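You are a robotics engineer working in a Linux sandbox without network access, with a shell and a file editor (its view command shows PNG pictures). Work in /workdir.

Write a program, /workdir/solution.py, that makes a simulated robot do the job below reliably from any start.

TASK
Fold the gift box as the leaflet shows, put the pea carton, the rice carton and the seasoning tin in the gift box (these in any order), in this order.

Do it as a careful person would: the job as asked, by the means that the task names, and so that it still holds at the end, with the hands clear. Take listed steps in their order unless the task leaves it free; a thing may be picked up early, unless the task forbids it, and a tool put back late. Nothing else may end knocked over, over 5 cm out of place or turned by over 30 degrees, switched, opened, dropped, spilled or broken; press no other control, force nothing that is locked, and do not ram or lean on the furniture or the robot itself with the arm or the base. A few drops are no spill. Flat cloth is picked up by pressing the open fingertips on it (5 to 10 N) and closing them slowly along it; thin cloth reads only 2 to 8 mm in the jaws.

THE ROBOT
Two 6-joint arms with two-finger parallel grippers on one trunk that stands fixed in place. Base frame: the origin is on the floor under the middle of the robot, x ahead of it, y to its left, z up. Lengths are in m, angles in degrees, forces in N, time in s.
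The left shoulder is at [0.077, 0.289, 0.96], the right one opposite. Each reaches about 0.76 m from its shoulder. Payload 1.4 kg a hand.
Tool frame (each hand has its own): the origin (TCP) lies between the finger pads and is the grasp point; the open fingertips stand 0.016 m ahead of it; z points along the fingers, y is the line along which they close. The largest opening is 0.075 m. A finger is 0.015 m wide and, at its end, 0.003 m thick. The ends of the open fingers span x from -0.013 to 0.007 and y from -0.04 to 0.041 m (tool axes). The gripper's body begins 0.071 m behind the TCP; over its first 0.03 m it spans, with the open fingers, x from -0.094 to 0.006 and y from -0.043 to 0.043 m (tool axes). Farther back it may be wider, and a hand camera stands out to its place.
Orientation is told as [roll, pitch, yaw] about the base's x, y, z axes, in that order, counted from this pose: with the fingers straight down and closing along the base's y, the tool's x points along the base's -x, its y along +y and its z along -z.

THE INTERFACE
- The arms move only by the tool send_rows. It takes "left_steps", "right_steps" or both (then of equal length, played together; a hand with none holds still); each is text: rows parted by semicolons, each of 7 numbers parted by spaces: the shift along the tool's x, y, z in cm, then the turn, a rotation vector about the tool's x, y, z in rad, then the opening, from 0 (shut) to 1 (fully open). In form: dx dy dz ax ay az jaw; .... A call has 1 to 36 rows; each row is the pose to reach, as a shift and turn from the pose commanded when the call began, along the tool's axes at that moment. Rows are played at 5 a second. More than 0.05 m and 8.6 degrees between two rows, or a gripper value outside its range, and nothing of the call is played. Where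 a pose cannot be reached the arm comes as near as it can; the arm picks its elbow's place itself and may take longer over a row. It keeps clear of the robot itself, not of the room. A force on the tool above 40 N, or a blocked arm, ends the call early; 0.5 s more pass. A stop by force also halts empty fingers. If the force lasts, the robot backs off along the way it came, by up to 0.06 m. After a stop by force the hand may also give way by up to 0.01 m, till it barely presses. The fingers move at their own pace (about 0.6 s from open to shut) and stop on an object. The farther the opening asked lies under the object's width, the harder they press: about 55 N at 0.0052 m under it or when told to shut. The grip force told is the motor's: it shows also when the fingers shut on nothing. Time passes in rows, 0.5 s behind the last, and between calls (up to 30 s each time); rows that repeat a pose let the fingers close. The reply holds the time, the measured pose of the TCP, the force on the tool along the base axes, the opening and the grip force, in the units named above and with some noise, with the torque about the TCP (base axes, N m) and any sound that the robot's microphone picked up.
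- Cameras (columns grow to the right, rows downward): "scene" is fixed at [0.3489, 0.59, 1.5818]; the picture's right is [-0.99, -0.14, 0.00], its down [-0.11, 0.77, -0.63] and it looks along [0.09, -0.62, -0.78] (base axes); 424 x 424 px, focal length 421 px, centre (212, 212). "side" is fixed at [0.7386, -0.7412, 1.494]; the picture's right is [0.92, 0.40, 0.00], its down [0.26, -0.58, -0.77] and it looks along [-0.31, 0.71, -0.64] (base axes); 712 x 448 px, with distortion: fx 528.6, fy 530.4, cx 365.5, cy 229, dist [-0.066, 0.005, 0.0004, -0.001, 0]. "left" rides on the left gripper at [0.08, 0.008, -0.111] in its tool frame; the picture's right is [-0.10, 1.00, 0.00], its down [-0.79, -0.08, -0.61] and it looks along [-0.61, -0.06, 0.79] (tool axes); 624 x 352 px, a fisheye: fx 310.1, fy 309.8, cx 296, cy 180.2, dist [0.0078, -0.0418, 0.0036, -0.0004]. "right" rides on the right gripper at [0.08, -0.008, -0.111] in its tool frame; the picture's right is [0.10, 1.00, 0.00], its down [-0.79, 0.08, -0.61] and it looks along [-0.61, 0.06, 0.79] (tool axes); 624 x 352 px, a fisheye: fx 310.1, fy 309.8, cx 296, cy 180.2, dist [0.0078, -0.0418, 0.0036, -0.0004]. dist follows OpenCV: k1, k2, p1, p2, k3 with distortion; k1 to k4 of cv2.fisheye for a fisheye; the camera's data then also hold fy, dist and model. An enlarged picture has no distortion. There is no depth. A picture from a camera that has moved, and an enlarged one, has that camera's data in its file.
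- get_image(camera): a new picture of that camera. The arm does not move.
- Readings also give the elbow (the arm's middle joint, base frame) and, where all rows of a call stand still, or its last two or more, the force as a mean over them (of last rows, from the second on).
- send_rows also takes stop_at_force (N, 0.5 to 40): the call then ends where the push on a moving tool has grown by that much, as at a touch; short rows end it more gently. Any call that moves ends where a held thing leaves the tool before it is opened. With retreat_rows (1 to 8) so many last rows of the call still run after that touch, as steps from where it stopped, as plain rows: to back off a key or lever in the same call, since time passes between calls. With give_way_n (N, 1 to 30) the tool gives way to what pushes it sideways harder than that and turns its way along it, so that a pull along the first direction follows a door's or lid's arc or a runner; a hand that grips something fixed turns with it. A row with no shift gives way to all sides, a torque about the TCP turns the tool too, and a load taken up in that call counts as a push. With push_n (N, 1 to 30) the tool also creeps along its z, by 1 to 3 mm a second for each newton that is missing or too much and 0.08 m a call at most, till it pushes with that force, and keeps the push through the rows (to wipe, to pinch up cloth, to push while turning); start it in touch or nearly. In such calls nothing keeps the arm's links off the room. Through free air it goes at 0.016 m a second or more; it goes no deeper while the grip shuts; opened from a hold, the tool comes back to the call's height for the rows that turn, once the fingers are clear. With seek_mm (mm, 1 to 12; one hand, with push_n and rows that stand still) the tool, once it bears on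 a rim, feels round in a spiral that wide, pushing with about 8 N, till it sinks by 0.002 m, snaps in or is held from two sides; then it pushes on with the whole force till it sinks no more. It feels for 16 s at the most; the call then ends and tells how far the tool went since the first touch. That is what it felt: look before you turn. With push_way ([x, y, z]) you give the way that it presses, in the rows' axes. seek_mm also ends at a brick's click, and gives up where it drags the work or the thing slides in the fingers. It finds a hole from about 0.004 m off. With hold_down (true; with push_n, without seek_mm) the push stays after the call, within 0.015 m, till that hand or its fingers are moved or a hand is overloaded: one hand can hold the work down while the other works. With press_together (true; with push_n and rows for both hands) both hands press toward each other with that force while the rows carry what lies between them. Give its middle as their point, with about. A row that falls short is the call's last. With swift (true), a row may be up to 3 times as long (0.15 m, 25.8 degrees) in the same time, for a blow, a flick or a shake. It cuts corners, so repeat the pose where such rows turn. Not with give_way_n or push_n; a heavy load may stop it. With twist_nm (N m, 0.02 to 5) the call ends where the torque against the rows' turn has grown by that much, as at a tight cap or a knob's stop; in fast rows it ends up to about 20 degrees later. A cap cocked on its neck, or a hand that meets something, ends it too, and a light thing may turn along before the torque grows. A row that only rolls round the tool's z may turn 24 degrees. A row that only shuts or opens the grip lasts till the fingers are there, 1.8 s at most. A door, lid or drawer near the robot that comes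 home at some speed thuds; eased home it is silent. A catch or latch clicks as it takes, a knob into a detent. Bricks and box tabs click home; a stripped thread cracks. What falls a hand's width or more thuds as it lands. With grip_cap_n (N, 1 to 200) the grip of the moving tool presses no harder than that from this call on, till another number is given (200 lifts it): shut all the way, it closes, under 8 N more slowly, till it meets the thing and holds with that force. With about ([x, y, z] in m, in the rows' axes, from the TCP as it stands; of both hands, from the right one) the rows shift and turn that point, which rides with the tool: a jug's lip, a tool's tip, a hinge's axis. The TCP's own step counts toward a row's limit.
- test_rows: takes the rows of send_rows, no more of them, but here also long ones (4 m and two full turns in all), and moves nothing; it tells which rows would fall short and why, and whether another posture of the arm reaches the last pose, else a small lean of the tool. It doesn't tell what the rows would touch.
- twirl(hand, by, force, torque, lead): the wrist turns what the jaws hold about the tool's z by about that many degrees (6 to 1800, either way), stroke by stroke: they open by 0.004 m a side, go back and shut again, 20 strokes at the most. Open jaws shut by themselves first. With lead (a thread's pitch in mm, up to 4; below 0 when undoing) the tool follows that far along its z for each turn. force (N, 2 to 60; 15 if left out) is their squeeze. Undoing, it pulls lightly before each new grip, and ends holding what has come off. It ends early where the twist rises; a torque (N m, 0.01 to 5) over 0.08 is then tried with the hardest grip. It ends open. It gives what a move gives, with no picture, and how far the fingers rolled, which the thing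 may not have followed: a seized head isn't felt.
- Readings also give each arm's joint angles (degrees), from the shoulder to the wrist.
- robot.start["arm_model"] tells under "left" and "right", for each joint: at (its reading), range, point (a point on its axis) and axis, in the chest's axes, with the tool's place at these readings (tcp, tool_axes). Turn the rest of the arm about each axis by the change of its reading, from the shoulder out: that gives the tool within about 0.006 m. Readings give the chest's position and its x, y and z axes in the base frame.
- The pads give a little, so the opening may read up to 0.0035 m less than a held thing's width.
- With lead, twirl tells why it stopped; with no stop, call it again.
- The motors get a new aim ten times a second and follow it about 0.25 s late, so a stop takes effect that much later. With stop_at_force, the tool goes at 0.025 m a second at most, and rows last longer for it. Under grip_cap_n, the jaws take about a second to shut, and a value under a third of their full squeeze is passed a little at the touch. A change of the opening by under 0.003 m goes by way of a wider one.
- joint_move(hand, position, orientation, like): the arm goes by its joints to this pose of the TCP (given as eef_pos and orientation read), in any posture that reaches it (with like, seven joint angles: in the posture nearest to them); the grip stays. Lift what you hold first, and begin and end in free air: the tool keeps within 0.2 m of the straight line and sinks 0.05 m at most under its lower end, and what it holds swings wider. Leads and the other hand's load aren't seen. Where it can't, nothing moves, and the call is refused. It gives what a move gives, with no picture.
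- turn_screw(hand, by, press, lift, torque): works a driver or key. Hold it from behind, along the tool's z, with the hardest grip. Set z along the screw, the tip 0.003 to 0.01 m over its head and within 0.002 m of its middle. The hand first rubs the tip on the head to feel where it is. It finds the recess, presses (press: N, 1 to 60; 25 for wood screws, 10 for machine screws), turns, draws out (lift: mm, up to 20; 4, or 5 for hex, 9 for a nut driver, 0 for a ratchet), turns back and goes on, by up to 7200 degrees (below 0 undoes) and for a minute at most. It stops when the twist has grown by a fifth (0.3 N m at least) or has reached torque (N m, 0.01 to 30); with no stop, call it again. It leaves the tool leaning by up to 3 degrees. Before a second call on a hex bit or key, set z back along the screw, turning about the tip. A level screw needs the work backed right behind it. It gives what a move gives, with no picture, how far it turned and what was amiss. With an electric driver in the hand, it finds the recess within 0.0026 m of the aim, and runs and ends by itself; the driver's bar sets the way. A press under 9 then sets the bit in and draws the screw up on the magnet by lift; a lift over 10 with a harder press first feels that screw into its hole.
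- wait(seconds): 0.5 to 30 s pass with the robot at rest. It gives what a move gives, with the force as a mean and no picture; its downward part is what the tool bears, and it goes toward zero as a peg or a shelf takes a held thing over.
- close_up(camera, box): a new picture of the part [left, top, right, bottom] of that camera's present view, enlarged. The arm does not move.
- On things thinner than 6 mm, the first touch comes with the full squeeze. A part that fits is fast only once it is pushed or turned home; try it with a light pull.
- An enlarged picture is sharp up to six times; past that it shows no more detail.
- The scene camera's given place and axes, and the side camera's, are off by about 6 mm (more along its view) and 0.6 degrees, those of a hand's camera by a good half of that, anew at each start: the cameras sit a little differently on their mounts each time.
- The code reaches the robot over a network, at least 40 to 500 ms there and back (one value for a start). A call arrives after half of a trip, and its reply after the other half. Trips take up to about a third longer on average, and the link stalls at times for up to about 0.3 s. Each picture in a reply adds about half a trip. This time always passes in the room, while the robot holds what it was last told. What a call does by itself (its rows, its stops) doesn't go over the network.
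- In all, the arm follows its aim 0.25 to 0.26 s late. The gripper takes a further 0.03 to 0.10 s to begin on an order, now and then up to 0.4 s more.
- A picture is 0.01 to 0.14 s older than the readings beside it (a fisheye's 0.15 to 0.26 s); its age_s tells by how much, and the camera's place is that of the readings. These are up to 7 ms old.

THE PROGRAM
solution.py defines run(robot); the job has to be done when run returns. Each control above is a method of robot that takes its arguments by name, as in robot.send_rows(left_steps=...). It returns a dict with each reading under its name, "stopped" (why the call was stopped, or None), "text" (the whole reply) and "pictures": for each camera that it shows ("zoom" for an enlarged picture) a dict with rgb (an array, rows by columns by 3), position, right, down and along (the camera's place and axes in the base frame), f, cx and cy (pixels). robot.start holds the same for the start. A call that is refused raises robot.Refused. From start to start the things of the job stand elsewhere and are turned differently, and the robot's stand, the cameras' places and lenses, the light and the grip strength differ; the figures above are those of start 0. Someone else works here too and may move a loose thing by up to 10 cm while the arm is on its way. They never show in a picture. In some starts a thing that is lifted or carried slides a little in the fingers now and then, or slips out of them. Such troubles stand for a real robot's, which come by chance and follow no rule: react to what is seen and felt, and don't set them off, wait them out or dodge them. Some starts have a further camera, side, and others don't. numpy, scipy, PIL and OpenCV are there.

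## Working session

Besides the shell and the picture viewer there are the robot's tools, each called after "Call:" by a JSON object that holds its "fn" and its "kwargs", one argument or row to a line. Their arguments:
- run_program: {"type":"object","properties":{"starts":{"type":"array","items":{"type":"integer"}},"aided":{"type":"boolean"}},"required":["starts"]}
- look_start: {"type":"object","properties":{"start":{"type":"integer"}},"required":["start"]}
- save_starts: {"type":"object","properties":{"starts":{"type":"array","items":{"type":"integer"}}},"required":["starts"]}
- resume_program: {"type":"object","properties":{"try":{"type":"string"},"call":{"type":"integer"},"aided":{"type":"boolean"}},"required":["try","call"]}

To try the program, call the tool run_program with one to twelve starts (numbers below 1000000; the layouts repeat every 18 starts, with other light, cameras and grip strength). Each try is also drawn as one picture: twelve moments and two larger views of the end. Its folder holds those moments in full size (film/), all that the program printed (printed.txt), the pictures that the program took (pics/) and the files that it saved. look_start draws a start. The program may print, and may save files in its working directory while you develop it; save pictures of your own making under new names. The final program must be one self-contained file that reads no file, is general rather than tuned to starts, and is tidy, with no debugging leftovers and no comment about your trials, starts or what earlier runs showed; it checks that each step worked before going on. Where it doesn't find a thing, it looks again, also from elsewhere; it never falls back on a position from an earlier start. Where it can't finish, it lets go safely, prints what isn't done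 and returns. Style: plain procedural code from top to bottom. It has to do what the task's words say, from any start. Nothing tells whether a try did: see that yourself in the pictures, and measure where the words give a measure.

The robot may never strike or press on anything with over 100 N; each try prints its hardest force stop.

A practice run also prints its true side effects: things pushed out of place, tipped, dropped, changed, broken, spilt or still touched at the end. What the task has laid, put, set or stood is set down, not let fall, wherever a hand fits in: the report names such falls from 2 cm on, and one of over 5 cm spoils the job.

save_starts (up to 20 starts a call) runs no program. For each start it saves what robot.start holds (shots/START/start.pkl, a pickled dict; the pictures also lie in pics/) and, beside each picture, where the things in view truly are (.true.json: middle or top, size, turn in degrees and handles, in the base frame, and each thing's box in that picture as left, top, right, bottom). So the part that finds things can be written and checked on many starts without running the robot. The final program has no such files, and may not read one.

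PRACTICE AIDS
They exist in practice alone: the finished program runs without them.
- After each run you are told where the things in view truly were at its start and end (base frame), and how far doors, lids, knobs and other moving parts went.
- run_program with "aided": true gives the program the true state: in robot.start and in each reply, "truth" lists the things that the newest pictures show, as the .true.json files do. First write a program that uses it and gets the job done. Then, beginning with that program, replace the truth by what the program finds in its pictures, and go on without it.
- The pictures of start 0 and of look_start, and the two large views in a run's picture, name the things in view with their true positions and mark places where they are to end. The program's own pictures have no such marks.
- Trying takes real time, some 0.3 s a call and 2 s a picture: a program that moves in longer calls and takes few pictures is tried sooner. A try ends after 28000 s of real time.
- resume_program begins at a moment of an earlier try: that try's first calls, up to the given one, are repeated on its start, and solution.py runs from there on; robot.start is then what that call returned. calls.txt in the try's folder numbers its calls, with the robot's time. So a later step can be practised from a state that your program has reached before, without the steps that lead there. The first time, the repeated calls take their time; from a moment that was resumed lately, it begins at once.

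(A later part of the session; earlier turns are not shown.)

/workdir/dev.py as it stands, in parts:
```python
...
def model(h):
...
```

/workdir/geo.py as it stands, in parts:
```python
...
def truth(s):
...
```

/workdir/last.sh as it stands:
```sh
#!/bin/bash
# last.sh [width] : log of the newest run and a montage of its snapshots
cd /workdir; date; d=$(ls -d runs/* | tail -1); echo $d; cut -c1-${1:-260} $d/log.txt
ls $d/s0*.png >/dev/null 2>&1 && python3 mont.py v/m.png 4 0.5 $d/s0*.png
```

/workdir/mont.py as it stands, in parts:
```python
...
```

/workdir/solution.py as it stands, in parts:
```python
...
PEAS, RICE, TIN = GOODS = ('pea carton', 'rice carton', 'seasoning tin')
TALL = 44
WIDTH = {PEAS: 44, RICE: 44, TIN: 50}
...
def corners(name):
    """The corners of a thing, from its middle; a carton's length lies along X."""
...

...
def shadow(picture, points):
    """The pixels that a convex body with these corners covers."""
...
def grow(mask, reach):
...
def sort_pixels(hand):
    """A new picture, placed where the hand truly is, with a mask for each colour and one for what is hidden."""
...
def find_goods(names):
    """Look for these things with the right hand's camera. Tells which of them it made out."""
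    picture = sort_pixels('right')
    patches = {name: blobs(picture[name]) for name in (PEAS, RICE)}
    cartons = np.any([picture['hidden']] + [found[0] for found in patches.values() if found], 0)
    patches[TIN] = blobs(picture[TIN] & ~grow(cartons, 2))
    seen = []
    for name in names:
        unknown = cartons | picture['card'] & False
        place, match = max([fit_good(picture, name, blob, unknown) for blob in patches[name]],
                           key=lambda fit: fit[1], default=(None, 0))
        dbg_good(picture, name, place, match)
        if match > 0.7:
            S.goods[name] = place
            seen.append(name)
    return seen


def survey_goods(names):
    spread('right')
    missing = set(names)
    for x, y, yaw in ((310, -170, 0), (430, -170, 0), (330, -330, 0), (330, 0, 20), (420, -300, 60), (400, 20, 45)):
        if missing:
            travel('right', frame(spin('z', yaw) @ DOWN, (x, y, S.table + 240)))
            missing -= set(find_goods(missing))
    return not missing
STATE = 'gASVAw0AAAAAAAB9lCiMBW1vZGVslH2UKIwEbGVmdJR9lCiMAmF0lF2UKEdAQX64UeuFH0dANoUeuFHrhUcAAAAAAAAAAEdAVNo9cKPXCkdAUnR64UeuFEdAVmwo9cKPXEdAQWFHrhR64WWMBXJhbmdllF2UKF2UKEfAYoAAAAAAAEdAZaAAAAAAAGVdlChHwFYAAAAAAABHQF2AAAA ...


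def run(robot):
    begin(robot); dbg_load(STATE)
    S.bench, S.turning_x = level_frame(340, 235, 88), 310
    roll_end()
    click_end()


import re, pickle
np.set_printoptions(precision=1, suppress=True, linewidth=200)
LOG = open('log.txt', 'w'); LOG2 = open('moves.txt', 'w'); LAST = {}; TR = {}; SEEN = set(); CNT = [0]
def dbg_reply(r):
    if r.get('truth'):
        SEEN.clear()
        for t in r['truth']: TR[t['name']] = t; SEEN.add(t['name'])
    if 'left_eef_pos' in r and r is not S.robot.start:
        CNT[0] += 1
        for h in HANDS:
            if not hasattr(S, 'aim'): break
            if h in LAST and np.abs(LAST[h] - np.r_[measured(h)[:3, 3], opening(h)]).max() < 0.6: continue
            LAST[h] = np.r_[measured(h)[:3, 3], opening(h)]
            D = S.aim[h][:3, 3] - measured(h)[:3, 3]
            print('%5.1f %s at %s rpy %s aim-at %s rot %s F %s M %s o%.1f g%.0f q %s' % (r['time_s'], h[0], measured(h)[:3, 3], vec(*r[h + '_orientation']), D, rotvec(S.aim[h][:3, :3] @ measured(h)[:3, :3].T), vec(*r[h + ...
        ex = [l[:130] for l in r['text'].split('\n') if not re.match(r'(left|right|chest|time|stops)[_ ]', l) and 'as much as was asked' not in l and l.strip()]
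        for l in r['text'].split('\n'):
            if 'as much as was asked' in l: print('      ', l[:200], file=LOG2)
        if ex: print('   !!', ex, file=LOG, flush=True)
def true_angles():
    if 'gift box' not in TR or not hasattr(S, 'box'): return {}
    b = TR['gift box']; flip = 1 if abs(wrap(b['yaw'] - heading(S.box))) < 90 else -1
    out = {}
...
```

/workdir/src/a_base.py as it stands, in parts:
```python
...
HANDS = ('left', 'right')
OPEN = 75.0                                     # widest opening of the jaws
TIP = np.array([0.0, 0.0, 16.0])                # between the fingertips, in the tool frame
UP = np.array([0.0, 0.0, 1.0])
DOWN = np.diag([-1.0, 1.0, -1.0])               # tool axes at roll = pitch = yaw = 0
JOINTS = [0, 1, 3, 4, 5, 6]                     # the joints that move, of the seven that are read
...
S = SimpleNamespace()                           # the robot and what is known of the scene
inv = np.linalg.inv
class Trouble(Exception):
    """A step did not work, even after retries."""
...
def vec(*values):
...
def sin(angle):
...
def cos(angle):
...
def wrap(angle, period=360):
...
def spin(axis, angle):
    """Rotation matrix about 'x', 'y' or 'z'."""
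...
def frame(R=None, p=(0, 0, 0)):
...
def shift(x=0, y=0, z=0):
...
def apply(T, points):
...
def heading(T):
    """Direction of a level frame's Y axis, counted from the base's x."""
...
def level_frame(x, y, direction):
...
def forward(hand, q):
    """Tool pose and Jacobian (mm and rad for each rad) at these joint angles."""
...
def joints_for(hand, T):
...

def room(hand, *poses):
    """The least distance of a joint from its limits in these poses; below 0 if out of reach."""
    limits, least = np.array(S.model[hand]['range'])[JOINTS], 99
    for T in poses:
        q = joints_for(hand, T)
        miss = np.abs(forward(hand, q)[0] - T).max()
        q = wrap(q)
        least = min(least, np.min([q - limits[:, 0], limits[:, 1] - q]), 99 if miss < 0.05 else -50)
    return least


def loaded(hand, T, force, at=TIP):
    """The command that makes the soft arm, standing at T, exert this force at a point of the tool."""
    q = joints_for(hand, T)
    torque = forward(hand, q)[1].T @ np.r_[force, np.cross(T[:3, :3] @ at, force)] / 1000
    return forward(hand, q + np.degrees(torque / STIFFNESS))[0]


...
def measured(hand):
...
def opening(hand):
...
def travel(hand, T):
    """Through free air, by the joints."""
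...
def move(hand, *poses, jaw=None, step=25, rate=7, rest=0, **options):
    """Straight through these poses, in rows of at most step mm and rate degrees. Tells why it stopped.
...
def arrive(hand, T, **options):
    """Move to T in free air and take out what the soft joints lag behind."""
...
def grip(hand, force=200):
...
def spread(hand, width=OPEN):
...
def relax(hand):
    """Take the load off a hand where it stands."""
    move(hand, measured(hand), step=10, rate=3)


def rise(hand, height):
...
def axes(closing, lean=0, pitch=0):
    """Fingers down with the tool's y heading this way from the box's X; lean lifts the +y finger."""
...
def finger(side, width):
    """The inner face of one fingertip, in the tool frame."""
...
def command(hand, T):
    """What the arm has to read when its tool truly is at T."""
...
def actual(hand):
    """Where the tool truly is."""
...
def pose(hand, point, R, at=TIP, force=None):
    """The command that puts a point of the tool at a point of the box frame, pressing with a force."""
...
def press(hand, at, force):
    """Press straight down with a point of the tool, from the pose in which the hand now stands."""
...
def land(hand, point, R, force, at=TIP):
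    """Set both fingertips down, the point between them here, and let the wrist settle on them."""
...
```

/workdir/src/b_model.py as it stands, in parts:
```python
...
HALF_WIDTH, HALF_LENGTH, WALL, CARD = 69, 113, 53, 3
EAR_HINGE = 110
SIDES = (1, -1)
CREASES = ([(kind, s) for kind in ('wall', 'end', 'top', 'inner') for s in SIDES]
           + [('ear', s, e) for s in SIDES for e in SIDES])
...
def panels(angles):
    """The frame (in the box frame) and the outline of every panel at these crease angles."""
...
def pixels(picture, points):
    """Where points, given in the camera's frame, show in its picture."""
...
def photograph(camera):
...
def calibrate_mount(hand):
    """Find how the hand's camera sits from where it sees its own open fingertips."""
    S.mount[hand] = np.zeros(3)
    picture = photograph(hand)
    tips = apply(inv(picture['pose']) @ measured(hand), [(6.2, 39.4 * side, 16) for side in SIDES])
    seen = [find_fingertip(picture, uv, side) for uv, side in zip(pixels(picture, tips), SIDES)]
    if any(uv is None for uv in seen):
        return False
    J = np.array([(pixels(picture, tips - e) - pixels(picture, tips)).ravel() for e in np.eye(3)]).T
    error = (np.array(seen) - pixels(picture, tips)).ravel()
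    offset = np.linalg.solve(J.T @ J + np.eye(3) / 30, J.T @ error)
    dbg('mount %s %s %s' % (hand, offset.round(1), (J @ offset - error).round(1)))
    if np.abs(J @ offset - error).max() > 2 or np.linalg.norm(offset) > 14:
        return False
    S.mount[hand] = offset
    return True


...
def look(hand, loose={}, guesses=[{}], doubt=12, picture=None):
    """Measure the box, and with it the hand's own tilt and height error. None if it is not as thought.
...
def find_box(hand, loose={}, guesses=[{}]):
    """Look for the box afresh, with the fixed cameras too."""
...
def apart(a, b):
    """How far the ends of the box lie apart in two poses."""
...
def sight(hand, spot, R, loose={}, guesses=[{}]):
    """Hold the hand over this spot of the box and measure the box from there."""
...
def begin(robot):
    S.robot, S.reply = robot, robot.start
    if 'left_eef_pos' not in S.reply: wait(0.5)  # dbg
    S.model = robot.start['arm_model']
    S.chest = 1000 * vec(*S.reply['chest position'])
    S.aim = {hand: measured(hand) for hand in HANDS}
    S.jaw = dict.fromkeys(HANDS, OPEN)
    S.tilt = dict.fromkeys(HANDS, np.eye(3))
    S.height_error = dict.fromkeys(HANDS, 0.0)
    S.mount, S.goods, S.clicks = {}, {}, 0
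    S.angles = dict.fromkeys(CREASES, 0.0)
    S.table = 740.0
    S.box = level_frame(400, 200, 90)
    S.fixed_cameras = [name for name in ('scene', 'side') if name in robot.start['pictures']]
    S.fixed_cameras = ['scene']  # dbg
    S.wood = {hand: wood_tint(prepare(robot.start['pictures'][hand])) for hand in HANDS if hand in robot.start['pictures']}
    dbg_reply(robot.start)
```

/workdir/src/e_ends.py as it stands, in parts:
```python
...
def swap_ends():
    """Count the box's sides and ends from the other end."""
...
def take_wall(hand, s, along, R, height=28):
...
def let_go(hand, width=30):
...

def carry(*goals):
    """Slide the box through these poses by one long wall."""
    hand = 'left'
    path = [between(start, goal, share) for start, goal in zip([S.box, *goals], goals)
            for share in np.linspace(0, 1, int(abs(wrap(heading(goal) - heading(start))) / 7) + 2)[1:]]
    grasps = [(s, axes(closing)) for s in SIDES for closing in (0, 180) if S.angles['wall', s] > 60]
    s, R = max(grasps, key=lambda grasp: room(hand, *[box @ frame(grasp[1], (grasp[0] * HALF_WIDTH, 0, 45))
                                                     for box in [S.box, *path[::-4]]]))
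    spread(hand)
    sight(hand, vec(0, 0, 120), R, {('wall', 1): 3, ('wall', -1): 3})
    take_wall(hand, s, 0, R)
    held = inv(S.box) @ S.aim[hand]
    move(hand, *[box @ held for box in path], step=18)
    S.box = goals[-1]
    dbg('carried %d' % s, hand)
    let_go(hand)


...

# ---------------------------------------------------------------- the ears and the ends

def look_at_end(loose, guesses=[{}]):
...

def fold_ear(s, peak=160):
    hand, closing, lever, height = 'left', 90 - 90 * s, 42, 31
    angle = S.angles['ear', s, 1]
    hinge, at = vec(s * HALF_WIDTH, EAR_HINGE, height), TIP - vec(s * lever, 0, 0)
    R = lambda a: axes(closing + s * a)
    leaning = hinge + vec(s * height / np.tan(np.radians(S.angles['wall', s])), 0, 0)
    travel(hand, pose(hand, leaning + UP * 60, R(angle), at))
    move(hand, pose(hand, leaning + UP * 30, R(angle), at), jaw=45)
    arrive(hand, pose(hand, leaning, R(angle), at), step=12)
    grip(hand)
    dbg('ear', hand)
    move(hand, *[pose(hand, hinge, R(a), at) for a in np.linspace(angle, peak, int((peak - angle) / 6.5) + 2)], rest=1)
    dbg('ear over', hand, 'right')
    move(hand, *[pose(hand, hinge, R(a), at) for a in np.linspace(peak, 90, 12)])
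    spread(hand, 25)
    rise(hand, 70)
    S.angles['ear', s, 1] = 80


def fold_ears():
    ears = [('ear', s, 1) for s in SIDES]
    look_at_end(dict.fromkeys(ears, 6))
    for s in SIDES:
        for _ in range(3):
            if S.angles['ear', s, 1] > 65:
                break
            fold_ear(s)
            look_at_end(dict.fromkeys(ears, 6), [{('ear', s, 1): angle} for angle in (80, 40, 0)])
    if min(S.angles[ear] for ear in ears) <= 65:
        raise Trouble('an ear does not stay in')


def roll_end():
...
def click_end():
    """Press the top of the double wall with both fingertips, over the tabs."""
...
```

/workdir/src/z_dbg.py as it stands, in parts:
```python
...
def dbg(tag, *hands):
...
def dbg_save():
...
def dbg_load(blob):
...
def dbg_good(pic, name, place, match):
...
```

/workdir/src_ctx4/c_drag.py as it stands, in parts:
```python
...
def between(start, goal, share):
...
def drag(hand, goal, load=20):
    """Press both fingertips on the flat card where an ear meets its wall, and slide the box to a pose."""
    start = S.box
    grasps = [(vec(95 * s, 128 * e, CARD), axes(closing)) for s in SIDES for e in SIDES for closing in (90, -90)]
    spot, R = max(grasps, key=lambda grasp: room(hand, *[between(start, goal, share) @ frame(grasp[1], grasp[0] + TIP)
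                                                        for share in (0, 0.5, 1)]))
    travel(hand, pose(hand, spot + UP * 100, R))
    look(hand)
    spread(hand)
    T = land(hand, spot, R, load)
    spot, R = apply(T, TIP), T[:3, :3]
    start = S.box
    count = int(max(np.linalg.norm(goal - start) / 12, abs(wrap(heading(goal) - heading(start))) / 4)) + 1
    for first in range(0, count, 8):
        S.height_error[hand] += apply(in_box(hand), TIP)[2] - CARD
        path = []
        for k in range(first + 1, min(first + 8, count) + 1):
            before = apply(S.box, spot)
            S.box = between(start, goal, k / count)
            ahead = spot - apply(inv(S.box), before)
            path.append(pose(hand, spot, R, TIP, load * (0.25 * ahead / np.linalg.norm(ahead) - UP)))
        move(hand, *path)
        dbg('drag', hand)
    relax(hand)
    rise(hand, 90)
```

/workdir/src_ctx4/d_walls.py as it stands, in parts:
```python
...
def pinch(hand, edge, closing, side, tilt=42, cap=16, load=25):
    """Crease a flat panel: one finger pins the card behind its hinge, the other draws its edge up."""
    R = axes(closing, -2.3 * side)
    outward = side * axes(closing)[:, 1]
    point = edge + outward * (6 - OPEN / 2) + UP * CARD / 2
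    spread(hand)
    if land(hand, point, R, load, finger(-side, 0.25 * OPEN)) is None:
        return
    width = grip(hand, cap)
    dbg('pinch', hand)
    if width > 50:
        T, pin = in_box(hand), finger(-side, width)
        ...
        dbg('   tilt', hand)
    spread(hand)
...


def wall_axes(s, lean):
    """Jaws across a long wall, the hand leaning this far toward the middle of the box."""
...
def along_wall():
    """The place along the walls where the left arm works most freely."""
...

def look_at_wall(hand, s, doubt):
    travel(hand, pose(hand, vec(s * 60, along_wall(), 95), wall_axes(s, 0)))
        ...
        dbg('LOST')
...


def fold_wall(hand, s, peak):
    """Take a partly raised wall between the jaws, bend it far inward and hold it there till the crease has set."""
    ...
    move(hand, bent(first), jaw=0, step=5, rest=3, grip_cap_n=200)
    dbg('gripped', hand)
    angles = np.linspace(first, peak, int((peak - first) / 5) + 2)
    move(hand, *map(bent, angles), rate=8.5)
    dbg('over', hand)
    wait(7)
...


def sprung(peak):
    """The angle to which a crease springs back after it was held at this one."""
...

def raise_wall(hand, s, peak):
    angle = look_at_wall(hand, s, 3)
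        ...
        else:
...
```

```bash
cd /workdir && python3 - <<'E'
s=open('src/a_base.py').read()
i=s.index("def room(hand"); j=s.index("def loaded(")
s=s[:i]+'''def room(hand, *poses):
    """The least distance of a joint from its limits in these poses; below 0 if out of reach or at the trunk."""
    limits, least = np.array(S.model[hand]['range'])[JOINTS], 99
    for T in poses:
        q = joints_for(hand, T)
        if np.abs(forward(hand, q)[0] - T).max() > 0.05:
            return -99
        camera, wrist = apply(T, [(80, 0, -111), (-44, 0, -131)])[:, 0]
        least = min(least, *wrap(q) - limits[:, 0], *limits[:, 1] - wrap(q), camera - 180, wrist - 230)
    return least


'''+s[j:]
s=s.replace("""    move(hand, measured(hand), step=10, rate=3)
""","""    move(hand, measured(hand), step=10, rate=3)
""")
open('src/a_base.py','w').write(s)
s=open('src/b_model.py').read()
s=s.replace("np.linalg.norm(offset) > 14","np.linalg.norm(offset) > 18")
s=s.replace("""    S.mount[hand] = np.zeros(3)
    picture = photograph(hand)
    tips""","""    if hand in S.mount:
        return
    picture = photograph(hand)
    tips""").replace("""        return False
    J = np.array""","""        return
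    J = np.array""").replace("""    if np.abs(J @ offset - error).max() > 2 or np.linalg.norm(offset) > 18:
        return False
    S.mount[hand] = offset
    return True
""","""    if np.abs(J @ offset - error).max() < 2 and np.linalg.norm(offset) < 18:
        S.mount[hand] = offset
""")
s=s.replace("S.mount, S.goods, S.clicks = {}, {}, 0","S.mount, S.goods, S.clicks, S.holding = {}, {}, 0, False")
open('src/b_model.py','w').write(s)
s=open('src/f_goods.py').read()
s=s.replace("unknown = cartons | picture['card'] & False","unknown = cartons | picture['card']").replace("match > 0.7","match > 0.78")
i=s.index("def survey_goods")
s=s[:i]+'''def survey_goods(names):
    """Look from one place after another till these things are found. Tells which were."""
    spread('right')
    missing = set(names)
    for x, y, height, yaw in ((310, -170, 240, 0), (410, -170, 200, 0), (330, -330, 220, 0), (330, 0, 190, 20),
                              (420, -300, 200, 70), (340, 60, 170, 100)):
        if missing:
            travel('right', frame(spin('z', yaw) @ DOWN, (x, y, S.table + height)))
            calibrate_mount('right')
            missing -= set(find_goods(missing))
    return set(names) - missing


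# ---------------------------------------------------------------- packing

SLOTS = {PEAS: -58, RICE: 58, TIN: 0}           # along the box; the cartons lie across it
PADS = TIP - vec(3, 0, 6)                       # the point of the tool that comes to a thing's middle


def clear_pose(x, y, direction):
    """The pose of the box, from this y on leftward, that keeps it off the goods and their board."""
    reach = np.abs(np.vstack([apply(T, np.c_[outline, 0 * outline[:, 0]]) for T, outline in panels(S.angles)])).max(0)
    for y in range(y, 300, 5):
        T = level_frame(x, y, direction)
        spots = [apply(inv(T), good[:3, 3]) for good in S.goods.values()]
        if all(np.linalg.norm(np.maximum(np.abs(spot) - (HALF_WIDTH, reach[1], 99), 0)) > 100 for spot in spots):
            break
    return T


def slot(name):
    return S.box @ shift(0, SLOTS[name], CARD + TALL / 2)


def around(middle, closing, lean, pitch, at=PADS):
    """The command that has the right hand's jaws round a thing with this middle."""
    return command('right', middle @ frame(axes(closing, lean, pitch), UP * 0.4 * abs(lean)) @ shift(*-at))


def plan_transfer(name):
    """The most upright way to take a thing and set it down level: closing directions for both, lean and pitch."""
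    def easiest(middle, closings, lean, pitch):
        poses = [around(middle, closing, lean, pitch) for closing in closings]
        return max(zip([room('right', T, T @ shift(z=-75), shift(z=90) @ T) for T in poses], closings))

    if name == TIN:
        takes, sets, leans = range(0, 360, 45), (0, 30, 150, 180, 210, 330), [0]
    else:
        takes, sets, leans = (90, 270), (90, 270), (0, 8, -8, 16, -16, 24, -24)
    pitches = {pitch: easiest(slot(name), sets, 0, pitch) for pitch in (0, -10, 10, -20, -30, -40)}
    for lean, pitch in sorted([(lean, pitch) for lean in leans for pitch in pitches if pitches[pitch][0] > 6],
                              key=lambda tilt: 2 * abs(tilt[0]) + abs(tilt[1])):
        space, closing = easiest(S.goods[name], takes, lean, pitch)
        if space > 6:
            return closing, pitches[pitch][1], lean, pitch
    raise Trouble('the %s is out of reach' % name)


def take_good(name):
    """Grip a thing and lift it. Tells how to turn the hand over the box, and where the thing sits in it."""
    hand = 'right'
    spread(hand)
    for _ in range(4):
        expected = S.goods[name]
        closing, set_closing, lean, pitch = plan_transfer(name)
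        dbg('plan %s %s' % (name, (closing, set_closing, lean, pitch)))
        travel(hand, around(expected, closing, lean, pitch) @ shift(z=-85))
        if not find_goods([name]):
            if not survey_goods([name]):
                break
            continue
        change = inv(expected) @ S.goods[name]
        twist = 0 if name == TIN else wrap(heading(change) - 90, 180)
        middle = S.goods[name] = expected @ frame(spin('z', twist), change[:3, 3])
        if np.linalg.norm(change[:2, 3]) > 25 or abs(twist) > 15:
            continue
        T = around(middle, closing, lean, pitch)
        arrive(hand, T @ shift(z=-45))
        move(hand, S.aim[hand] @ shift(z=45), step=12)
        at = apply(inv(actual(hand)), middle[:3, 3]) * (1, 0, 1)
        dbg('astride %s' % at, hand)
        if abs(at[2] - PADS[2]) < 16 and abs(grip(hand, 45) - WIDTH[name]) < 6:
            dbg('gripped', hand)
            move(hand, shift(z=90) @ S.aim[hand])
            return set_closing, pitch, at
        spread(hand)
        move(hand, measured(hand) @ shift(z=-85))
    raise Trouble('the %s could not be gripped' % name)


def check_hold(name):
    if abs(opening('right') - WIDTH[name]) > 8:
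        raise Trouble('the %s slipped out of the fingers' % name)


def pack(name):
    hand = 'right'
    closing, pitch, at = take_good(name)
    over = lambda height: shift(z=height) @ around(slot(name), closing, 0, pitch, at)
    for _ in range(3):
        check_hold(name)
        expected = S.box
        travel(hand, over(100))
        check_hold(name)
        picture = photograph(hand)
        held = actual(hand) @ shift(*at) @ frame(axes(closing, 0, pitch).T)
        picture['smooth'][grow(shadow(picture, apply(measured(hand) @ inv(actual(hand)) @ held, corners(name))), 12)] = np.nan
        if not (look(hand, picture=picture) or find_box(hand)) or apart(expected, S.box) > 30:
            continue
        arrive(hand, over(70))
        lag = S.aim[hand] @ inv(over(70))
        move(hand, lag @ over(20))
        move(hand, lag @ over(-7), step=7, rest=1)
        height = actual(hand)[2, 3] - (slot(name) @ frame(axes(closing, 0, pitch)) @ shift(*-at))[2, 3]
        dbg('down %.1f' % height, hand)
        check_hold(name)
        if height < 25:
            relax(hand)
            spread(hand, opening(hand) + 10)
            rise(hand, 100)
            return
        move(hand, over(100))
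    raise Trouble('the %s does not go into the box' % name)


def inside(name):
    return (np.abs(apply(inv(S.box) @ S.goods[name], corners(name))[:, :2]) < (HALF_WIDTH + 5, EAR_HINGE)).all()


def check_packed(names):
    """Which of these things are seen lying in the box."""
    spread('right')
    seen = set()
    for spot, closing in ((vec(10, 0, 150), 270), (vec(0, -50, 130), 270), (vec(0, 50, 130), 270)):
        if seen != set(names):
            closing = max((90, 270), key=lambda c: room('right', pose('right', spot, axes(c, 0, -20))))
            sight('right', spot, axes(closing, 0, -20))
            seen |= set(find_goods(set(names) - seen))
    return {name for name in seen if inside(name)}
'''
open('src/f_goods.py','w').write(s)

s=open('src/e_ends.py').read()
i=s.index("def carry("); j=s.index("# ---------------------------------------------------------------- the ears and the ends")
s=s[:i]+'''def carry(goal):
    """Slide the box to a pose by one long wall, turning it where its flaps have room."""
    hand = 'left'
    release()

    def path(twist):
        stops = [S.box, goal]
        if abs(twist) > 60:
            stops[1:1] = [level_frame(*S.turning_spot, heading(S.box) + share * twist) for share in (0.25, 0.5, 0.75)]
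        return [between(start, end, share) for start, end in zip(stops, stops[1:])
                for share in np.linspace(0, 1, int(abs(wrap(heading(end) - heading(start))) / 7) + 2)[1:]]

    def space(s, R, twist):
        return room(hand, *[box @ frame(R, (s * HALF_WIDTH, 0, 45)) for box in [S.box, *path(twist)[::-4]]])

    twist = wrap(heading(goal) - heading(S.box))
    s, R, twist = max([(s, axes(closing), way) for s in SIDES if S.angles['wall', s] > 60 for closing in (0, 180)
                       for way in (twist, twist - 360 * np.sign(twist)) if abs(way) < 200], key=lambda way: space(*way))
    dbg('carry s %d twist %.0f room %.0f' % (s, twist, space(s, R, twist)))
    spread(hand)
    sight(hand, vec(0, 0, 120), R, {('wall', side): 5 for side in SIDES})
    take_wall(hand, s, 0, R)
    held = inv(S.box) @ S.aim[hand]
    move(hand, *[box @ held for box in path(twist)], step=18)
    arrive(hand, S.aim[hand])
    S.box = goal
    dbg('carried', hand)
    let_go(hand)


def hold():
    """At the bench the right hand takes the near wall and keeps the box down, for the left to work on its far end."""
    for _ in range(3):
        if S.holding:
            return
        if apart(S.box, S.bench) > 30:
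            carry(S.bench)
        travel('left', pose('left', vec(0, 200, 150), axes(90)))
        spread('right')
        sight('right', vec(-30, -200, 135), axes(180), {('wall', s): 5 for s in SIDES})
        if apart(S.box, S.bench) > 30:
            park('right')
            continue
        take_wall('right', -1, -55, axes(180, 0, -30))
        press('right', TIP, 8)
        dbg('held', 'right')
        S.holding = True
    if not S.holding:
        raise Trouble('the box does not stay where it is put')


def park(hand):
    x, y, yaw = {'left': (330, 430, 0), 'right': (330, -170, 30)}[hand]
    travel(hand, frame(spin('z', yaw) @ DOWN, (x, y, S.table + 220)))


def release():
    if S.holding:
        S.holding = False
        let_go('right')
        park('right')


'''+s[j:]
s=s.replace("""    ears = [('ear', s, 1) for s in SIDES]
    look_at_end(dict.fromkeys(ears, 6))
""","""    hold()
    ears = [('ear', s, 1) for s in SIDES]
    look_at_end(dict.fromkeys(ears, 6))
""")
s+='''

def close_end():
    """Roll the end wall over the ears till its tabs have clicked home."""
    hold()
    folds = [(kind, 1) for kind in ('end', 'top', 'inner')]
    look_at_end(dict.fromkeys(folds, 6), [dict(zip(folds, angles)) for angles in ((0, 0, 0), (50, 50, 60), (50, 10, 10), (90, 72, 106))])
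    S.clicks = 0
    roll_end()
    click_end()
    if not S.clicks:
        raise Trouble('the tabs of an end wall have not clicked home')
'''
open('src/e_ends.py','w').write(s)

s=open('src/c_drag.py').read()
s=s.replace("""    grasps = [(vec(95 * s, 128 * e, CARD), axes(closing)) for s in SIDES for e in SIDES for closing in (90, -90)]
""","""    grasps = [(vec(95 * s, 128 * e, CARD), axes(closing)) for s in SIDES for e in SIDES for closing in (90, -90)
              if apply(goal, (95 * s, 128 * e, 0))[0] > S.table_edge + 45]
""").replace("""    travel(hand, pose(hand, spot + UP * 100, R))
    look(hand)
    spread(hand)
""","""    spread(hand)
    sight(hand, spot + UP * 100, R)
""")
s+='''

def survey_table():
    """Find the blank, and how much free table there is between its front edge and the leaflet."""
    hand = 'left'
    for x, y, yaw in ((None,) * 3, (330, 200, 0), (380, 330, -60), (380, 100, 0)):
        if x:
            travel(hand, frame(spin('z', yaw) @ DOWN, (x, y, S.table + 220)))
        calibrate_mount(hand)
        if find_box(hand):
            break
    else:
        raise Trouble('the box is not to be seen')
    extent = np.vstack([apply(S.box @ T, np.c_[outline, 0 * outline[:, 0]]) for T, outline in panels(S.angles)])[:, 0]
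    travel(hand, frame(spin('z', 90) @ DOWN, (380, 270, S.table + 220)))
    calibrate_mount(hand)
    look(hand)
    picture = sort_pixels(hand)
    x, y = np.meshgrid(np.arange(100, 720, 5), np.arange(180, 480, 10), indexing='ij')
    uv = pixels(picture, apply(inv(picture['pose']), np.dstack([x, y, 0 * x + S.table]))).astype(np.float32)
    free, grey = (cv2.remap(mask.astype(np.uint8), uv[..., 0], uv[..., 1], cv2.INTER_NEAREST).sum(1)
                  for mask in (picture['wood'] | picture['card'], picture[TIN]))
    blocked = x[grey > 2 + 0.2 * free, 0]
    S.table_edge = blocked[blocked < extent.min() + 20].max(initial=100)
    leaflet = blocked[blocked > extent.max() - 20].min(initial=720)
    S.turning_spot = (np.clip(leaflet - 245, max(S.table_edge + 60, 275), 370), 320)
    dbg('edge %.0f leaflet %.0f blank %.0f %.0f' % (S.table_edge, leaflet, extent.min(), extent.max())); dbg_good(picture, TIN, None, 0)
'''
open('src/c_drag.py','w').write(s)

s=open('src/d_walls.py').read()
i=s.index("def look_at_wall"); j=s.index("def fold_wall")
s=s[:i]+'''def look_at_wall(s, *guesses):
    """Measure the box from over a low wall, or from its middle, where a high one is not seen edge on."""
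    spot = vec(s * 60, along_wall(), 95) if guesses[0] < 45 else vec(0, along_wall(), 115)
    spread('left')
    sight('left', spot, wall_axes(s, 0), {('wall', s): 8, ('wall', -s): 2}, [{('wall', s): angle} for angle in guesses])
    return S.angles['wall', s]


'''+s[j:]
s=s.replace("""    if land(hand, point, R, load, finger(-side, 0.25 * OPEN)) is None:
        return
""","""    land(hand, point, R, load, finger(-side, 0.25 * OPEN))
""")
s=s.replace("""    dbg('gripped', hand)
""","""    dbg('gripped', hand)
    if not 1 < opening(hand) < 6:
        raise Trouble('the left hand missed the wall')
""")
i=s.index("def raise_wall")
s=s[:i]+'''def lay_lengthwise():
    """Bring the box to point away from the robot, so that the hand can lean far across it."""
    for _ in range(6):
        goal = level_frame(*S.turning_spot, 180 * round(heading(S.box) / 180))
        if np.linalg.norm(goal[:2, 3] - S.box[:2, 3]) < 30 and abs(wrap(heading(goal) - heading(S.box))) < 15:
            if abs(wrap(heading(S.box))) > 90:
                swap_ends()
            return
        if max(S.angles['wall', s] for s in SIDES) > 60:
            carry(goal)
        else:
            drag('left', goal)
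        spread('left')
        sight('left', vec(0, 0, 150), S.box[:3, :3].T @ spin('z', -60) @ DOWN)
    raise Trouble('the blank does not slide into place')


def raise_wall(s, peak):
    guesses = [S.angles['wall', s], 25, 55]
    for _ in range(7):
        lay_lengthwise()
        angle = look_at_wall(s, *guesses)
        if angle > 70:
            return
        if angle < 14:
            pinch('left', vec(s * (HALF_WIDTH + WALL * cos(angle)), along_wall(), 0), 180, -s)
            guesses = [20, 5, 35]
        else:
            fold_wall('left', s, peak)
            guesses = [sprung(peak), 55, 25]
    raise Trouble('a long wall does not stay up')
'''
open('src/d_walls.py','w').write(s)
E
cat > src/g_main.py <<'E'


# ---------------------------------------------------------------- the job

def back_off():
    """Let go and lift both hands clear."""
    S.holding = False
    for hand in HANDS:
        relax(hand)
        spread(hand, np.clip(opening(hand) + 12, 30, OPEN))
        if measured(hand)[2, 3] < S.table + 150:
            move(hand, S.aim[hand] @ shift(z=-50), shift(z=50) @ S.aim[hand] @ shift(z=-50))
    for hand in HANDS:
        park(hand)


def attempt(step, *arguments):
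    """Do a step; where it fails, back off and begin it again."""
    for tries_left in (2, 1, 0):
        try:
            return step(*arguments)
        except (Trouble, S.robot.Refused) as trouble:
            dbg('TROUBLE %s: %s' % (step.__name__, trouble), *HANDS)
            back_off()
            if not tries_left:
                raise


def fold_box():
    attempt(survey_table)
    calibrate_mount('right')
    survey_goods(GOODS)
    park('right')
    S.bench = clear_pose(max(345, S.table_edge + 70), 235, 88)
    dbg('bench %s' % S.bench[:2, 3])
    attempt(raise_wall, 1, 152)
    attempt(raise_wall, -1, 140)
    dbg_save()
    for _ in SIDES:
        swap_ends()
        release()
        attempt(fold_ears)
        dbg_save()
    attempt(close_end)
    dbg_save()
    release()
    swap_ends()
    attempt(close_end)
    release()
    dbg_save()


def pack_box():
    survey_goods(GOODS)
    park('right')
    attempt(carry, clear_pose(max(350, S.table_edge + 120), 70, 145))
    park('left')
    dbg_save()
    packed = set()
    for _ in range(3):
        for name in GOODS:
            if name not in packed and (name in S.goods or survey_goods([name])):
                attempt(pack, name)
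        packed = check_packed(GOODS)
        if len(packed) == len(GOODS):
            break
    park('right')
    dbg('packed %s' % packed, 'right')
E
cat > src/x2.py <<'E'


def run(robot):
    begin(robot); dbg_load(STATE)
    S.wood = {h: vec(0.2, -0.33) for h in HANDS}
    S.bench, S.turning_spot, S.table_edge, S.holding = level_frame(345, 235, 88), (310, 320), 180, True
    roll_end()
    click_end()
    release()
    swap_ends()
    attempt(fold_ears)
    dbg_save()
    attempt(close_end)
    release()
    dbg_save()
    pack_box()
E
cat > mk.sh <<'E'
#!/bin/bash
# mk.sh part... : dev build
cd /workdir; cat src/a_base.py src/b_model.py src/c_drag.py src/d_walls.py src/e_ends.py src/f_goods.py src/g_main.py $(for f in "$@"; do echo src/$f.py; done) src/z_dbg.py > solution.py; python3 -m py_compile solution.py
E
./mk.sh state x2
cat > t13.py <<'E'
import sys,os,time;sys.path.insert(0,'/workdir')
from geo import truth
import warnings;warnings.simplefilter('ignore')
D=[truth(s) for s in range(18)]
os.chdir('/tmp/g')
import solution as m,numpy as np
from solution import *
for s in range(18):
    d,T=D[s]
    class R: start=d
    m.begin(R)
    S.goods={n:frame(spin('z',T[n]['yaw']),1000*vec(*T[n]['centre'])) for n in GOODS if n in T}
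    B=clear_pose(345,235,88)
    S.angles=dict.fromkeys(CREASES,90.)
    S.box=clear_pose(410 if s in(5,7,10,11,12) else 350,70,145);t=time.time();row=[]
    for n in S.goods:
        try: row.append(plan_transfer(n))
        except Trouble as e: row.append('X')
    print(s,B[:2,3],S.box[:2,3],row,[round(max(room('right',pose('right',sp,axes(c,0,-20))) for c in (90,270))) for sp in (vec(10,0,150),vec(0,-50,130),vec(0,50,130))],round(time.time()-t,1))
for x, y, height, yaw in ((310, -170, 240, 0), (410, -170, 200, 0), (330, -330, 220, 0), (330, 0, 190, 20),(420, -300, 200, 70), (340, 60, 170, 100),(330,-170,220,30)): print(round(room('right',frame(spin('z', yaw) @ DOWN, (x, y, S.table + height)))),end=' ')
for x, y, yaw in ((330, 200, 0), (380, 330, -60), (380, 100, 0),(380,270,90),(330,430,0)): print(round(room('left',frame(spin('z', yaw) @ DOWN, (x, y, S.table + 220)))),end=' ')
E
python3 t13.py
```

```text
0 [345. 235.] [350.  70.] [(270, 90, 0, -10), (270, 90, 0, -10), (225, 180, 0, 0)] [37, 41, 42] 0.9
1 [345. 235.] [350.  70.] [(90, 90, 0, -10), (90, 90, 0, -10), (0, 180, 0, 0)] [37, 41, 42] 1.0
2 [345. 235.] [350. 120.] [(90, 90, 0, -10), (90, 90, 0, -10), (270, 150, 0, -10)] [28, 35, 34] 1.0
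3 [345. 235.] [350. 125.] [(270, 90, 0, -10), (270, 90, 0, -20), (90, 150, 0, -20)] [27, 34, 33] 1.0
4 [345. 235.] [350.  70.] [(90, 90, 0, -10), (90, 90, 0, -10), (315, 180, 0, 0)] [37, 41, 42] 0.8
5 [345. 235.] [410.  70.] [(90, 90, 0, -20), (90, 90, 0, -10), (270, 330, 0, 0)] [28, 32, 36] 1.0
6 [345. 235.] [350.  70.] [(270, 90, 0, -10), (270, 90, 0, -10), (90, 180, 0, 0)] [37, 41, 43] 1.0
7 [345. 235.] [410.  70.] [(270, 90, 0, -20), (270, 90, 0, -10), (0, 30, 0, -20)] [28, 32, 36] 1.5
8 [345. 235.] [350.  70.] [(90, 90, 8, -20), (90, 90, 0, -10), (0, 180, 0, 0)] [37, 41, 42] 1.1
9 [345. 235.] [350.  70.] [(270, 90, 0, -10), (270, 90, 16, -10), (315, 180, 0, 10)] [37, 41, 43] 1.4
10 [345. 235.] [410.  70.] [(90, 90, 0, -20), (90, 90, 0, -10), (315, 330, 0, 0)] [28, 32, 36] 1.0
11 [345. 235.] [410.  70.] [(270, 90, 0, -20), (270, 90, 0, -10), (270, 330, 0, 0)] [28, 32, 36] 1.0
12 [345. 235.] [410.  95.] [(90, 90, 0, -20), (90, 90, 0, -20), (0, 330, 0, 10)] [21, 27, 32] 0.9
13 [345. 235.] [350.  70.] [(90, 90, 0, -20), (90, 90, 0, -10), (180, 180, 0, 0)] [37, 41, 42] 1.0
14 [345. 235.] [350.  70.] [(270, 90, 0, -10), (270, 90, 0, -10), (0, 150, 0, -30)] [37, 41, 42] 1.5
15 [345. 260.] [350. 155.] [(270, 90, 0, -20), (270, 90, 0, -20), (0, 150, 0, -30)] [-99, 26, 24] 1.2
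16 [345. 235.] [350. 105.] [(270, 90, 0, -10), (270, 90, 0, -10), (180, 180, 0, 0)] [31, 37, 37] 1.0
17 [345. 235.] [350.  85.] [(90, 90, 0, -10), (90, 90, 0, -10), (45, 180, 0, 0)] [35, 40, 40] 0.8
12 12 16 10 17 2 15 16 15 7 16 15 
```

Call:
{"fn": "resume_program", "kwargs": {
  "try": "033_start14",
  "call": 122,
  "aided": true
}}

```text
start 14: the program crashed; ended at 382 s after 119 calls; force stops 0; side effects: none; picture: runs/042_start14/film.png
truly, at the start (base frame, m): gift box middle [0.41, 0.142, 0.741], turned -94.0 degrees; pea carton middle [0.53, -0.313, 0.772], turned -153.0 degrees; gift box inside top [0.414, 0.142, 0.743], turned -94.0 degrees; rice carton middle [0.492, -0.238, 0.772], turned -153.0 degrees; seasoning tin middle [0.615, -0.223, 0.772], turned 117.0 degrees; gift box front wall middle [0.314, 0.149, 0.741], turned to 0.0 degrees (shut 90.0, open 0.0); gift box right front ear middle [0.306, 0.008, 0.741], turned to 0.0 degrees (shut 90.0, open 0.0); gift box right outer wall middle [0.401, 0.003, 0.741], turned to 0.0 degrees (shut 90.0, open 0.0); gift box right wall top middle [0.399, -0.027, 0.741], turned to 0.0 degrees (shut 90.0, open 0.0); gift box right inner wall middle [0.397, -0.056, 0.741], turned to 0.0 degrees (shut 90.0, open 0.0); gift box back wall middle [0.505, 0.136, 0.741], turned to 0.0 degrees (shut 90.0, open 0.0); gift box right back ear middle [0.495, -0.004, 0.741], turned to 0.0 degrees (shut 90.0, open 0.0); gift box left front ear middle [0.325, 0.289, 0.741], turned to 0.0 degrees (shut 90.0, open 0.0); gift box left outer wall middle [0.419, 0.282, 0.741], turned to 0.0 degrees (shut 90.0, open 0.0); gift box left wall top middle [0.421, 0.312, 0.741], turned to 0.0 degrees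 (shut 90.0, open 0.0); gift box left back ear middle [0.513, 0.277, 0.741], turned to 0.0 degrees (shut 90.0, open 0.0)
truly, at the end (base frame, m): gift box middle [0.364, 0.241, 0.741], turned -91.0 degrees; pea carton middle [0.53, -0.313, 0.772], turned -153.0 degrees; gift box inside top [0.368, 0.241, 0.743], turned -91.0 degrees; rice carton middle [0.492, -0.238, 0.772], turned -153.0 degrees; seasoning tin middle [0.615, -0.223, 0.772], turned 117.0 degrees; gift box left front ear middle [0.297, 0.384, 0.767], turned to -1.0 degrees (shut 90.0, open 0.0); gift box left inner wall middle [0.368, 0.441, 0.743], turned to 1.0 degrees (shut 90.0, open 0.0); gift box left wall top middle [0.367, 0.411, 0.742], turned to 0.9 degrees (shut 90.0, open 0.0); gift box left outer wall middle [0.367, 0.381, 0.742], turned to 0.1 degrees (shut 90.0, open 0.0); gift box left back ear middle [0.447, 0.378, 0.767], turned to -21.5 degrees (shut 90.0, open 0.0); gift box front wall middle [0.295, 0.243, 0.768], turned to 90.7 degrees (shut 90.0, open 0.0); gift box back wall middle [0.433, 0.24, 0.768], turned to 89.4 degrees (shut 90.0, open 0.0); maple board middle [0.554, -0.254, 0.745], turned 117.0 degrees; gift box right wall top middle [0.361, 0.131, 0.795], turned to 87.1 degrees (shut 90.0, open 0.0); gift box right inner wall middle [0.361, 0.135, 0.769], turned to 92.2 degrees (shut 90.0, open 0.0); gift box right outer wall middle [0.361, 0.128, 0.768], turned to 89.5 degrees (shut 90.0, open 0.0)
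truly, parts that move: gift box front wall turns from 90 (shut) to 0 (open) degrees: 0 at the start, 0 to 91.5 on the way, 90.7 at the end; gift box right front ear turns from 90 (shut) to 0 (open) degrees: 0 at the start, 0 to 90 on the way, 89.6 at the end; gift box right outer wall turns from 90 (shut) to 0 (open) degrees: 0 at the start, 0 to 90.5 on the way, 89.5 at the end; gift box right wall top turns from 90 (shut) to 0 (open) degrees: 0 at the start, -0.1 to 97.4 on the way, 87.1 at the end; gift box right inner wall turns from 90 (shut) to 0 (open) degrees: 0 at the start, 0 to 110.4 on the way, 92.2 at the end; gift box back wall turns from 90 (shut) to 0 (open) degrees: 0 at the start, 0 to 89.5 on the way, 89.4 at the end; gift box right back ear turns from 90 (shut) to 0 (open) degrees: 0 at the start, 0 to 90 on the way, 89.6 at the end; gift box left front ear turns from 90 (shut) to 0 (open) degrees: 0 at the start, -1.1 to 0 on the way, -1 at the end
Traceback (most recent call last):
  File "solution.py", line 1276, in run
    attempt(fold_ears)
    ~~~~~~~^^^^^^^^^^^
  File "solution.py", line 1217, in attempt
    return step(*arguments)
  File "solution.py", line 879, in fold_ears
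    fold_ear(s)
    ~~~~~~~~^^^
  File "solution.py", line 858, in fold_ear
    travel(hand, pose(hand, leaning + UP * 60, R(angle), at))
    ~~~~~~^^^^^^^^^^^^^^^^^^^^^^^^^^^^^^^^^^^^^^^^^^^^^^^^^^^
  File "solution.py", line 174, in travel
    return take_reply(S.robot.joint_move(hand=hand, position=(T[:3, 3] / 1000).tolist(),
                      ~~~~~~~~~~~~~~~~~~^^^^^^^^^^^^^^^^^^^^^^^^^^^^^^^^^^^^^^^^^^^^^^^^
Refused: it found no way there; nothing moved
```

```bash
cd /workdir && ./last.sh 270 | tail -n +8
```

```text
 224 swept | l tip [ -0.4 109.6  27.6] lean 0.3 F [-1. -1.  2.] o40.6 g0 | box [346, 227, 741] h89 t0 e--?-22 e-+=89 e++=90 E+=88 i+=50 t+=97 w-=86 w+=90
 226 squeezed | l tip [  0.2 111.6  27.3] lean 0.2 F [-1. -1.  4.] o8.4 g52 | box [346, 228, 742] h88 t0 e--?-22 e-+=90 e++=90 E+=90 i+=110 t+=70 w-=86 w+=90
   !! ['heard: click, click']
 228 pushed | l tip [ -0.9 110.6  20.9] lean 0.6 F [ 0.  0. 19.] o9.3 g14 | box [346, 228, 741] h88 t0 e--?-22 e-+=90 e++=90 E+=90 i+=100 t+=81 w-=86 w+=90
 230 eased | l tip [ -1.5 110.9   9.9] lean 0.6 F [ 0.  1. 12.] o9.3 g8 | box [346, 228, 741] h88 t0 e--?-22 e-+=90 e++=90 E+=90 i+=98 t+=82 w-=86 w+=90
 232 open | l tip [ -1.  110.8  11.8] lean 0.7 F [0. 1. 1.] o30.2 g0 | box [346, 228, 742] h88 t0 e--?-22 e-+=90 e++=90 E+=90 i+=97 t+=82 w-=86 w+=90
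 234 risen | l tip [ -4.4 109.8  87.3] lean 0.6 F [ 0. -1. -1.] o30.2 g0 | box [346, 228, 742] h88 t0 e--?-22 e-+=90 e++=90 E+=90 i+=97 t+=82 w-=86 w+=90
 241 top | l tip [ -4.5 109.7  58.4] lean -0.8 F [ 0. -0. 21.] o70.2 g0 | box [346, 228, 741] h88 t0 e--?-22 e-+=90 e++=90 E+=90 i+=92 t+=87 w-=86 w+=90
 244 done | l tip [ -6.5 110.2 114.9] lean -1.3 F [ 0.  0. -1.] o70.2 g0 | box [346, 228, 742] h88 t0 e--=-22 e-+=90 e++=90 E+=89 i+=92 t+=87 w-?86 w+=90
 250 carry s -1 twist 181 room 25
 252 fit1 115/6 d[-11.   -4.6   6.   -0.8   0.9   1.3] sd[1.9 2.3 2.2] w+ 86~2(86) w- 90~1(90)
 258 take | l tip [-68.7  -1.1  27.3] lean -0.1 F [0. 1. 1.] o2.0 g52 | box [343, 229, 742] h-92 t0 e--=90 e+-=90 e++=-22 E-=89 i-=92 t-=87 w-=90 w+=86
 269 carried | l tip [-66.4 -11.2  30.3] lean 2.8 F [-1. -1.  6.] o2.3 g52 | box [346, 224, 742] h86 t0 e--=90 e+-=90 e++=-22 E-=90 i-=92 t-=87 w-=92 w+=86
 277 fit2 127/0 d[ 10.8 -22.7   3.8   0.4  -0.5  -3.4] sd[1.5 2.3 3.1] w+ 86~1(86) w- 92~1(92)
 283 take | r tip [-68.2 -53.9  28.2] lean 0.1 F [-1. -1.  1.] o2.0 g52 | box [354, 223, 744] h87 t2 e--=90 e+-=90 e++?-22 E-=90 i-=92 t-=87 w-=91 w+=86
 286 held | r tip [-68.7 -55.   26.1] lean 0.0 F [ 0. -1.  7.] o2.0 g52 | box [354, 223, 744] h87 t2 e--=90 e+-=90 e++?-22 E-=90 i-=92 t-=87 w-=91 w+=86
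 288 fit3 140/0 d[ 6.5 13.3  1.2  1.4  0.6  2.4] sd[1.3 1.9 1.7] w+ 90~1(86) w- 92~3(91) e++ -21~1(-22) e-+ 0~6(-1)
 288 TROUBLE fold_ears: it found no way there; nothing moved | l tip [  1.4 127.6 110.7] lean -1.4 F [ 0. -0.  2.] o74.8 g0 | r tip [-76.4 -65.7  26.3] lean 0.0 F [-1.  1.  6.] o2.0 g52 | box [354, 223, 744] h87 t2 e--=90 e+-=90 e++=-22 E-=90 i-=92 t-=87 w-=91 w+?86
 308 fit4 128/3 d[  1.  -13.5   0.8   0.   -0.1  -1.8] sd[1.6 2.4 3.1] w+ 87~1(86) w- 92~1(91)
 310 carry s 1 twist 3 room 44
 311 fit5 95/0 d[-9.9  1.7 -0.7 -0.2  0.1  1.6] sd[3.3 5.2 4. ] w+ 88~4(86) w- 91~4(91)
 317 take | l tip [70.1 -0.6 28.1] lean 0.0 F [ 0. -0.  0.] o2.0 g52 | box [355, 223, 742] h86 t0 e--=90 e+-=90 e++=-22 E-=90 i-=92 t-=87 w-=91 w+=89
 319 carried | l tip [71.9 -1.9 28.2] lean 0.3 F [ 2. -1.  2.] o2.0 g52 | box [348, 241, 741] h87 t0 e--=90 e+-=90 e++=-22 E-=90 i-=92 t-=87 w-=91 w+=90
 325 fit6 111/2 d[12.5 -5.9  0.6 -0.1 -0.  -1.9] sd[1.6 2.9 3.4] w+ 86~2(90) w- 93~1(91)
 331 take | r tip [-66.8 -52.9  29.2] lean -0.0 F [-0.  0. -0.] o2.0 g52 | box [357, 242, 744] h88 t2 e--=90 e+-=90 e++?-22 E-=90 i-=92 t-=87 w-=91 w+=90
 334 held | r tip [-66.8 -54.4  27.5] lean -0.1 F [ 0. -1.  8.] o2.0 g52 | box [357, 242, 744] h88 t2 e--=90 e+-=90 e++?-22 E-=90 i-=92 t-=87 w-=91 w+=90
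 336 fit7 144/1 d[ 5.4 15.3  0.7  0.4 -1.1  2.4] sd[1.6 2.  1.8] w+ 93~1(90) w- 93~3(91) e++ -21~1(-22) e-+ 0~6(-1)
 336 TROUBLE fold_ears: it found no way there; nothing moved | l tip [  2.4 126.8 111.4] lean -0.3 F [ 1. -1.  0.] o75.1 g0 | r tip [-74.1 -66.9  27.6] lean -0.1 F [-2.  0.  8.] o2.0 g52 | box [357, 242, 744] h88 t2 e--=90 e+-=90 e++=-22 E-=90 i-=92 t-=87 w-=91 w+?90
 356 fit8 122/12 d[  1.6 -14.3   0.6  -0.6   0.2  -1.5] sd[1.5 1.9 2.7] w+ 91~1(90) w- 92~1(91)
 362 take | r tip [-67.3 -53.1  28.5] lean 0.1 F [-1. -1.  1.] o2.0 g52 | box [364, 242, 743] h89 t1 e--=90 e+-=90 e++=-22 E-=90 i-=92 t-=87 w-=91 w+=90
 364 held | r tip [-67.2 -54.8  26.7] lean -0.1 F [0. 2. 8.] o2.0 g52 | box [364, 242, 744] h89 t2 e--=90 e+-=90 e++=-22 E-=90 i-=92 t-=87 w-=91 w+=90
 365 fit9 152/3 d[ 9.1 12.4  1.   0.7  1.1  2.9] sd[1.2 1.4 1.2] w+ 95~1(90) w- 92~3(91) e++ -21~1(-22) e-+ 0~6(-1)
 365 TROUBLE fold_ears: it found no way there; nothing moved | l tip [ -1.  128.6 108.2] lean -0.6 F [2. 0. 1.] o75.1 g0 | r tip [-78.8 -63.8  26.8] lean -0.1 F [0. 2. 8.] o2.0 g51 | box [364, 242, 744] h89 t2 e--=90 e+-=90 e++=-22 E-=90 i-=92 t-=87 w-=91 w+?90
```

```bash
cd /workdir && python3 - <<'E'
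s=open('src/e_ends.py').read()
i=s.index("def fold_ear(s"); j=s.index("def fold_ears")
s=s[:i]+'''def fold_ear(s, peak=160):
    """Take an ear between the jaws and swing it far in about its crease."""
    hand, lever, height = 'left', 42, 31
    angle = S.angles['ear', s, 1]
    first, hinge = max(angle, 5), vec(s * HALF_WIDTH, EAR_HINGE, height)
    R = lambda a: axes(90 - 90 * s + s * a)
    swung = lambda a: pose(hand, hinge + lever * vec(-s * sin(a), cos(a), 0), R(a))
    spot = hinge + lever * vec(-s * sin(angle), cos(angle), 0) + vec(s * height / np.tan(np.radians(S.angles['wall', s])), 0, 0)
    travel(hand, pose(hand, spot + UP * 60, R(first)))
    move(hand, pose(hand, spot + UP * 35, R(first)), jaw=50)
    arrive(hand, pose(hand, spot, R(first)), step=12)
    move(hand, swung(first), jaw=0, step=5, rest=3, grip_cap_n=200)
    dbg('ear', hand)
    if not 1 < opening(hand) < 6:
        raise Trouble('the left hand missed an ear')
    move(hand, *map(swung, np.linspace(first, peak, int((peak - first) / 6.5) + 2)), rest=1)
    dbg('ear over', hand, 'right')
    move(hand, *map(swung, np.linspace(peak, 90, 12)))
    spread(hand, 25)
    rise(hand, 70)
    S.angles['ear', s, 1] = 80


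'''+s[j:]
s=s.replace("apart(S.box, S.bench) > 30","apart(S.box, S.bench) > 40")
open('src/e_ends.py','w').write(s)
E
./mk.sh state x2
```

```text
(no output)
```

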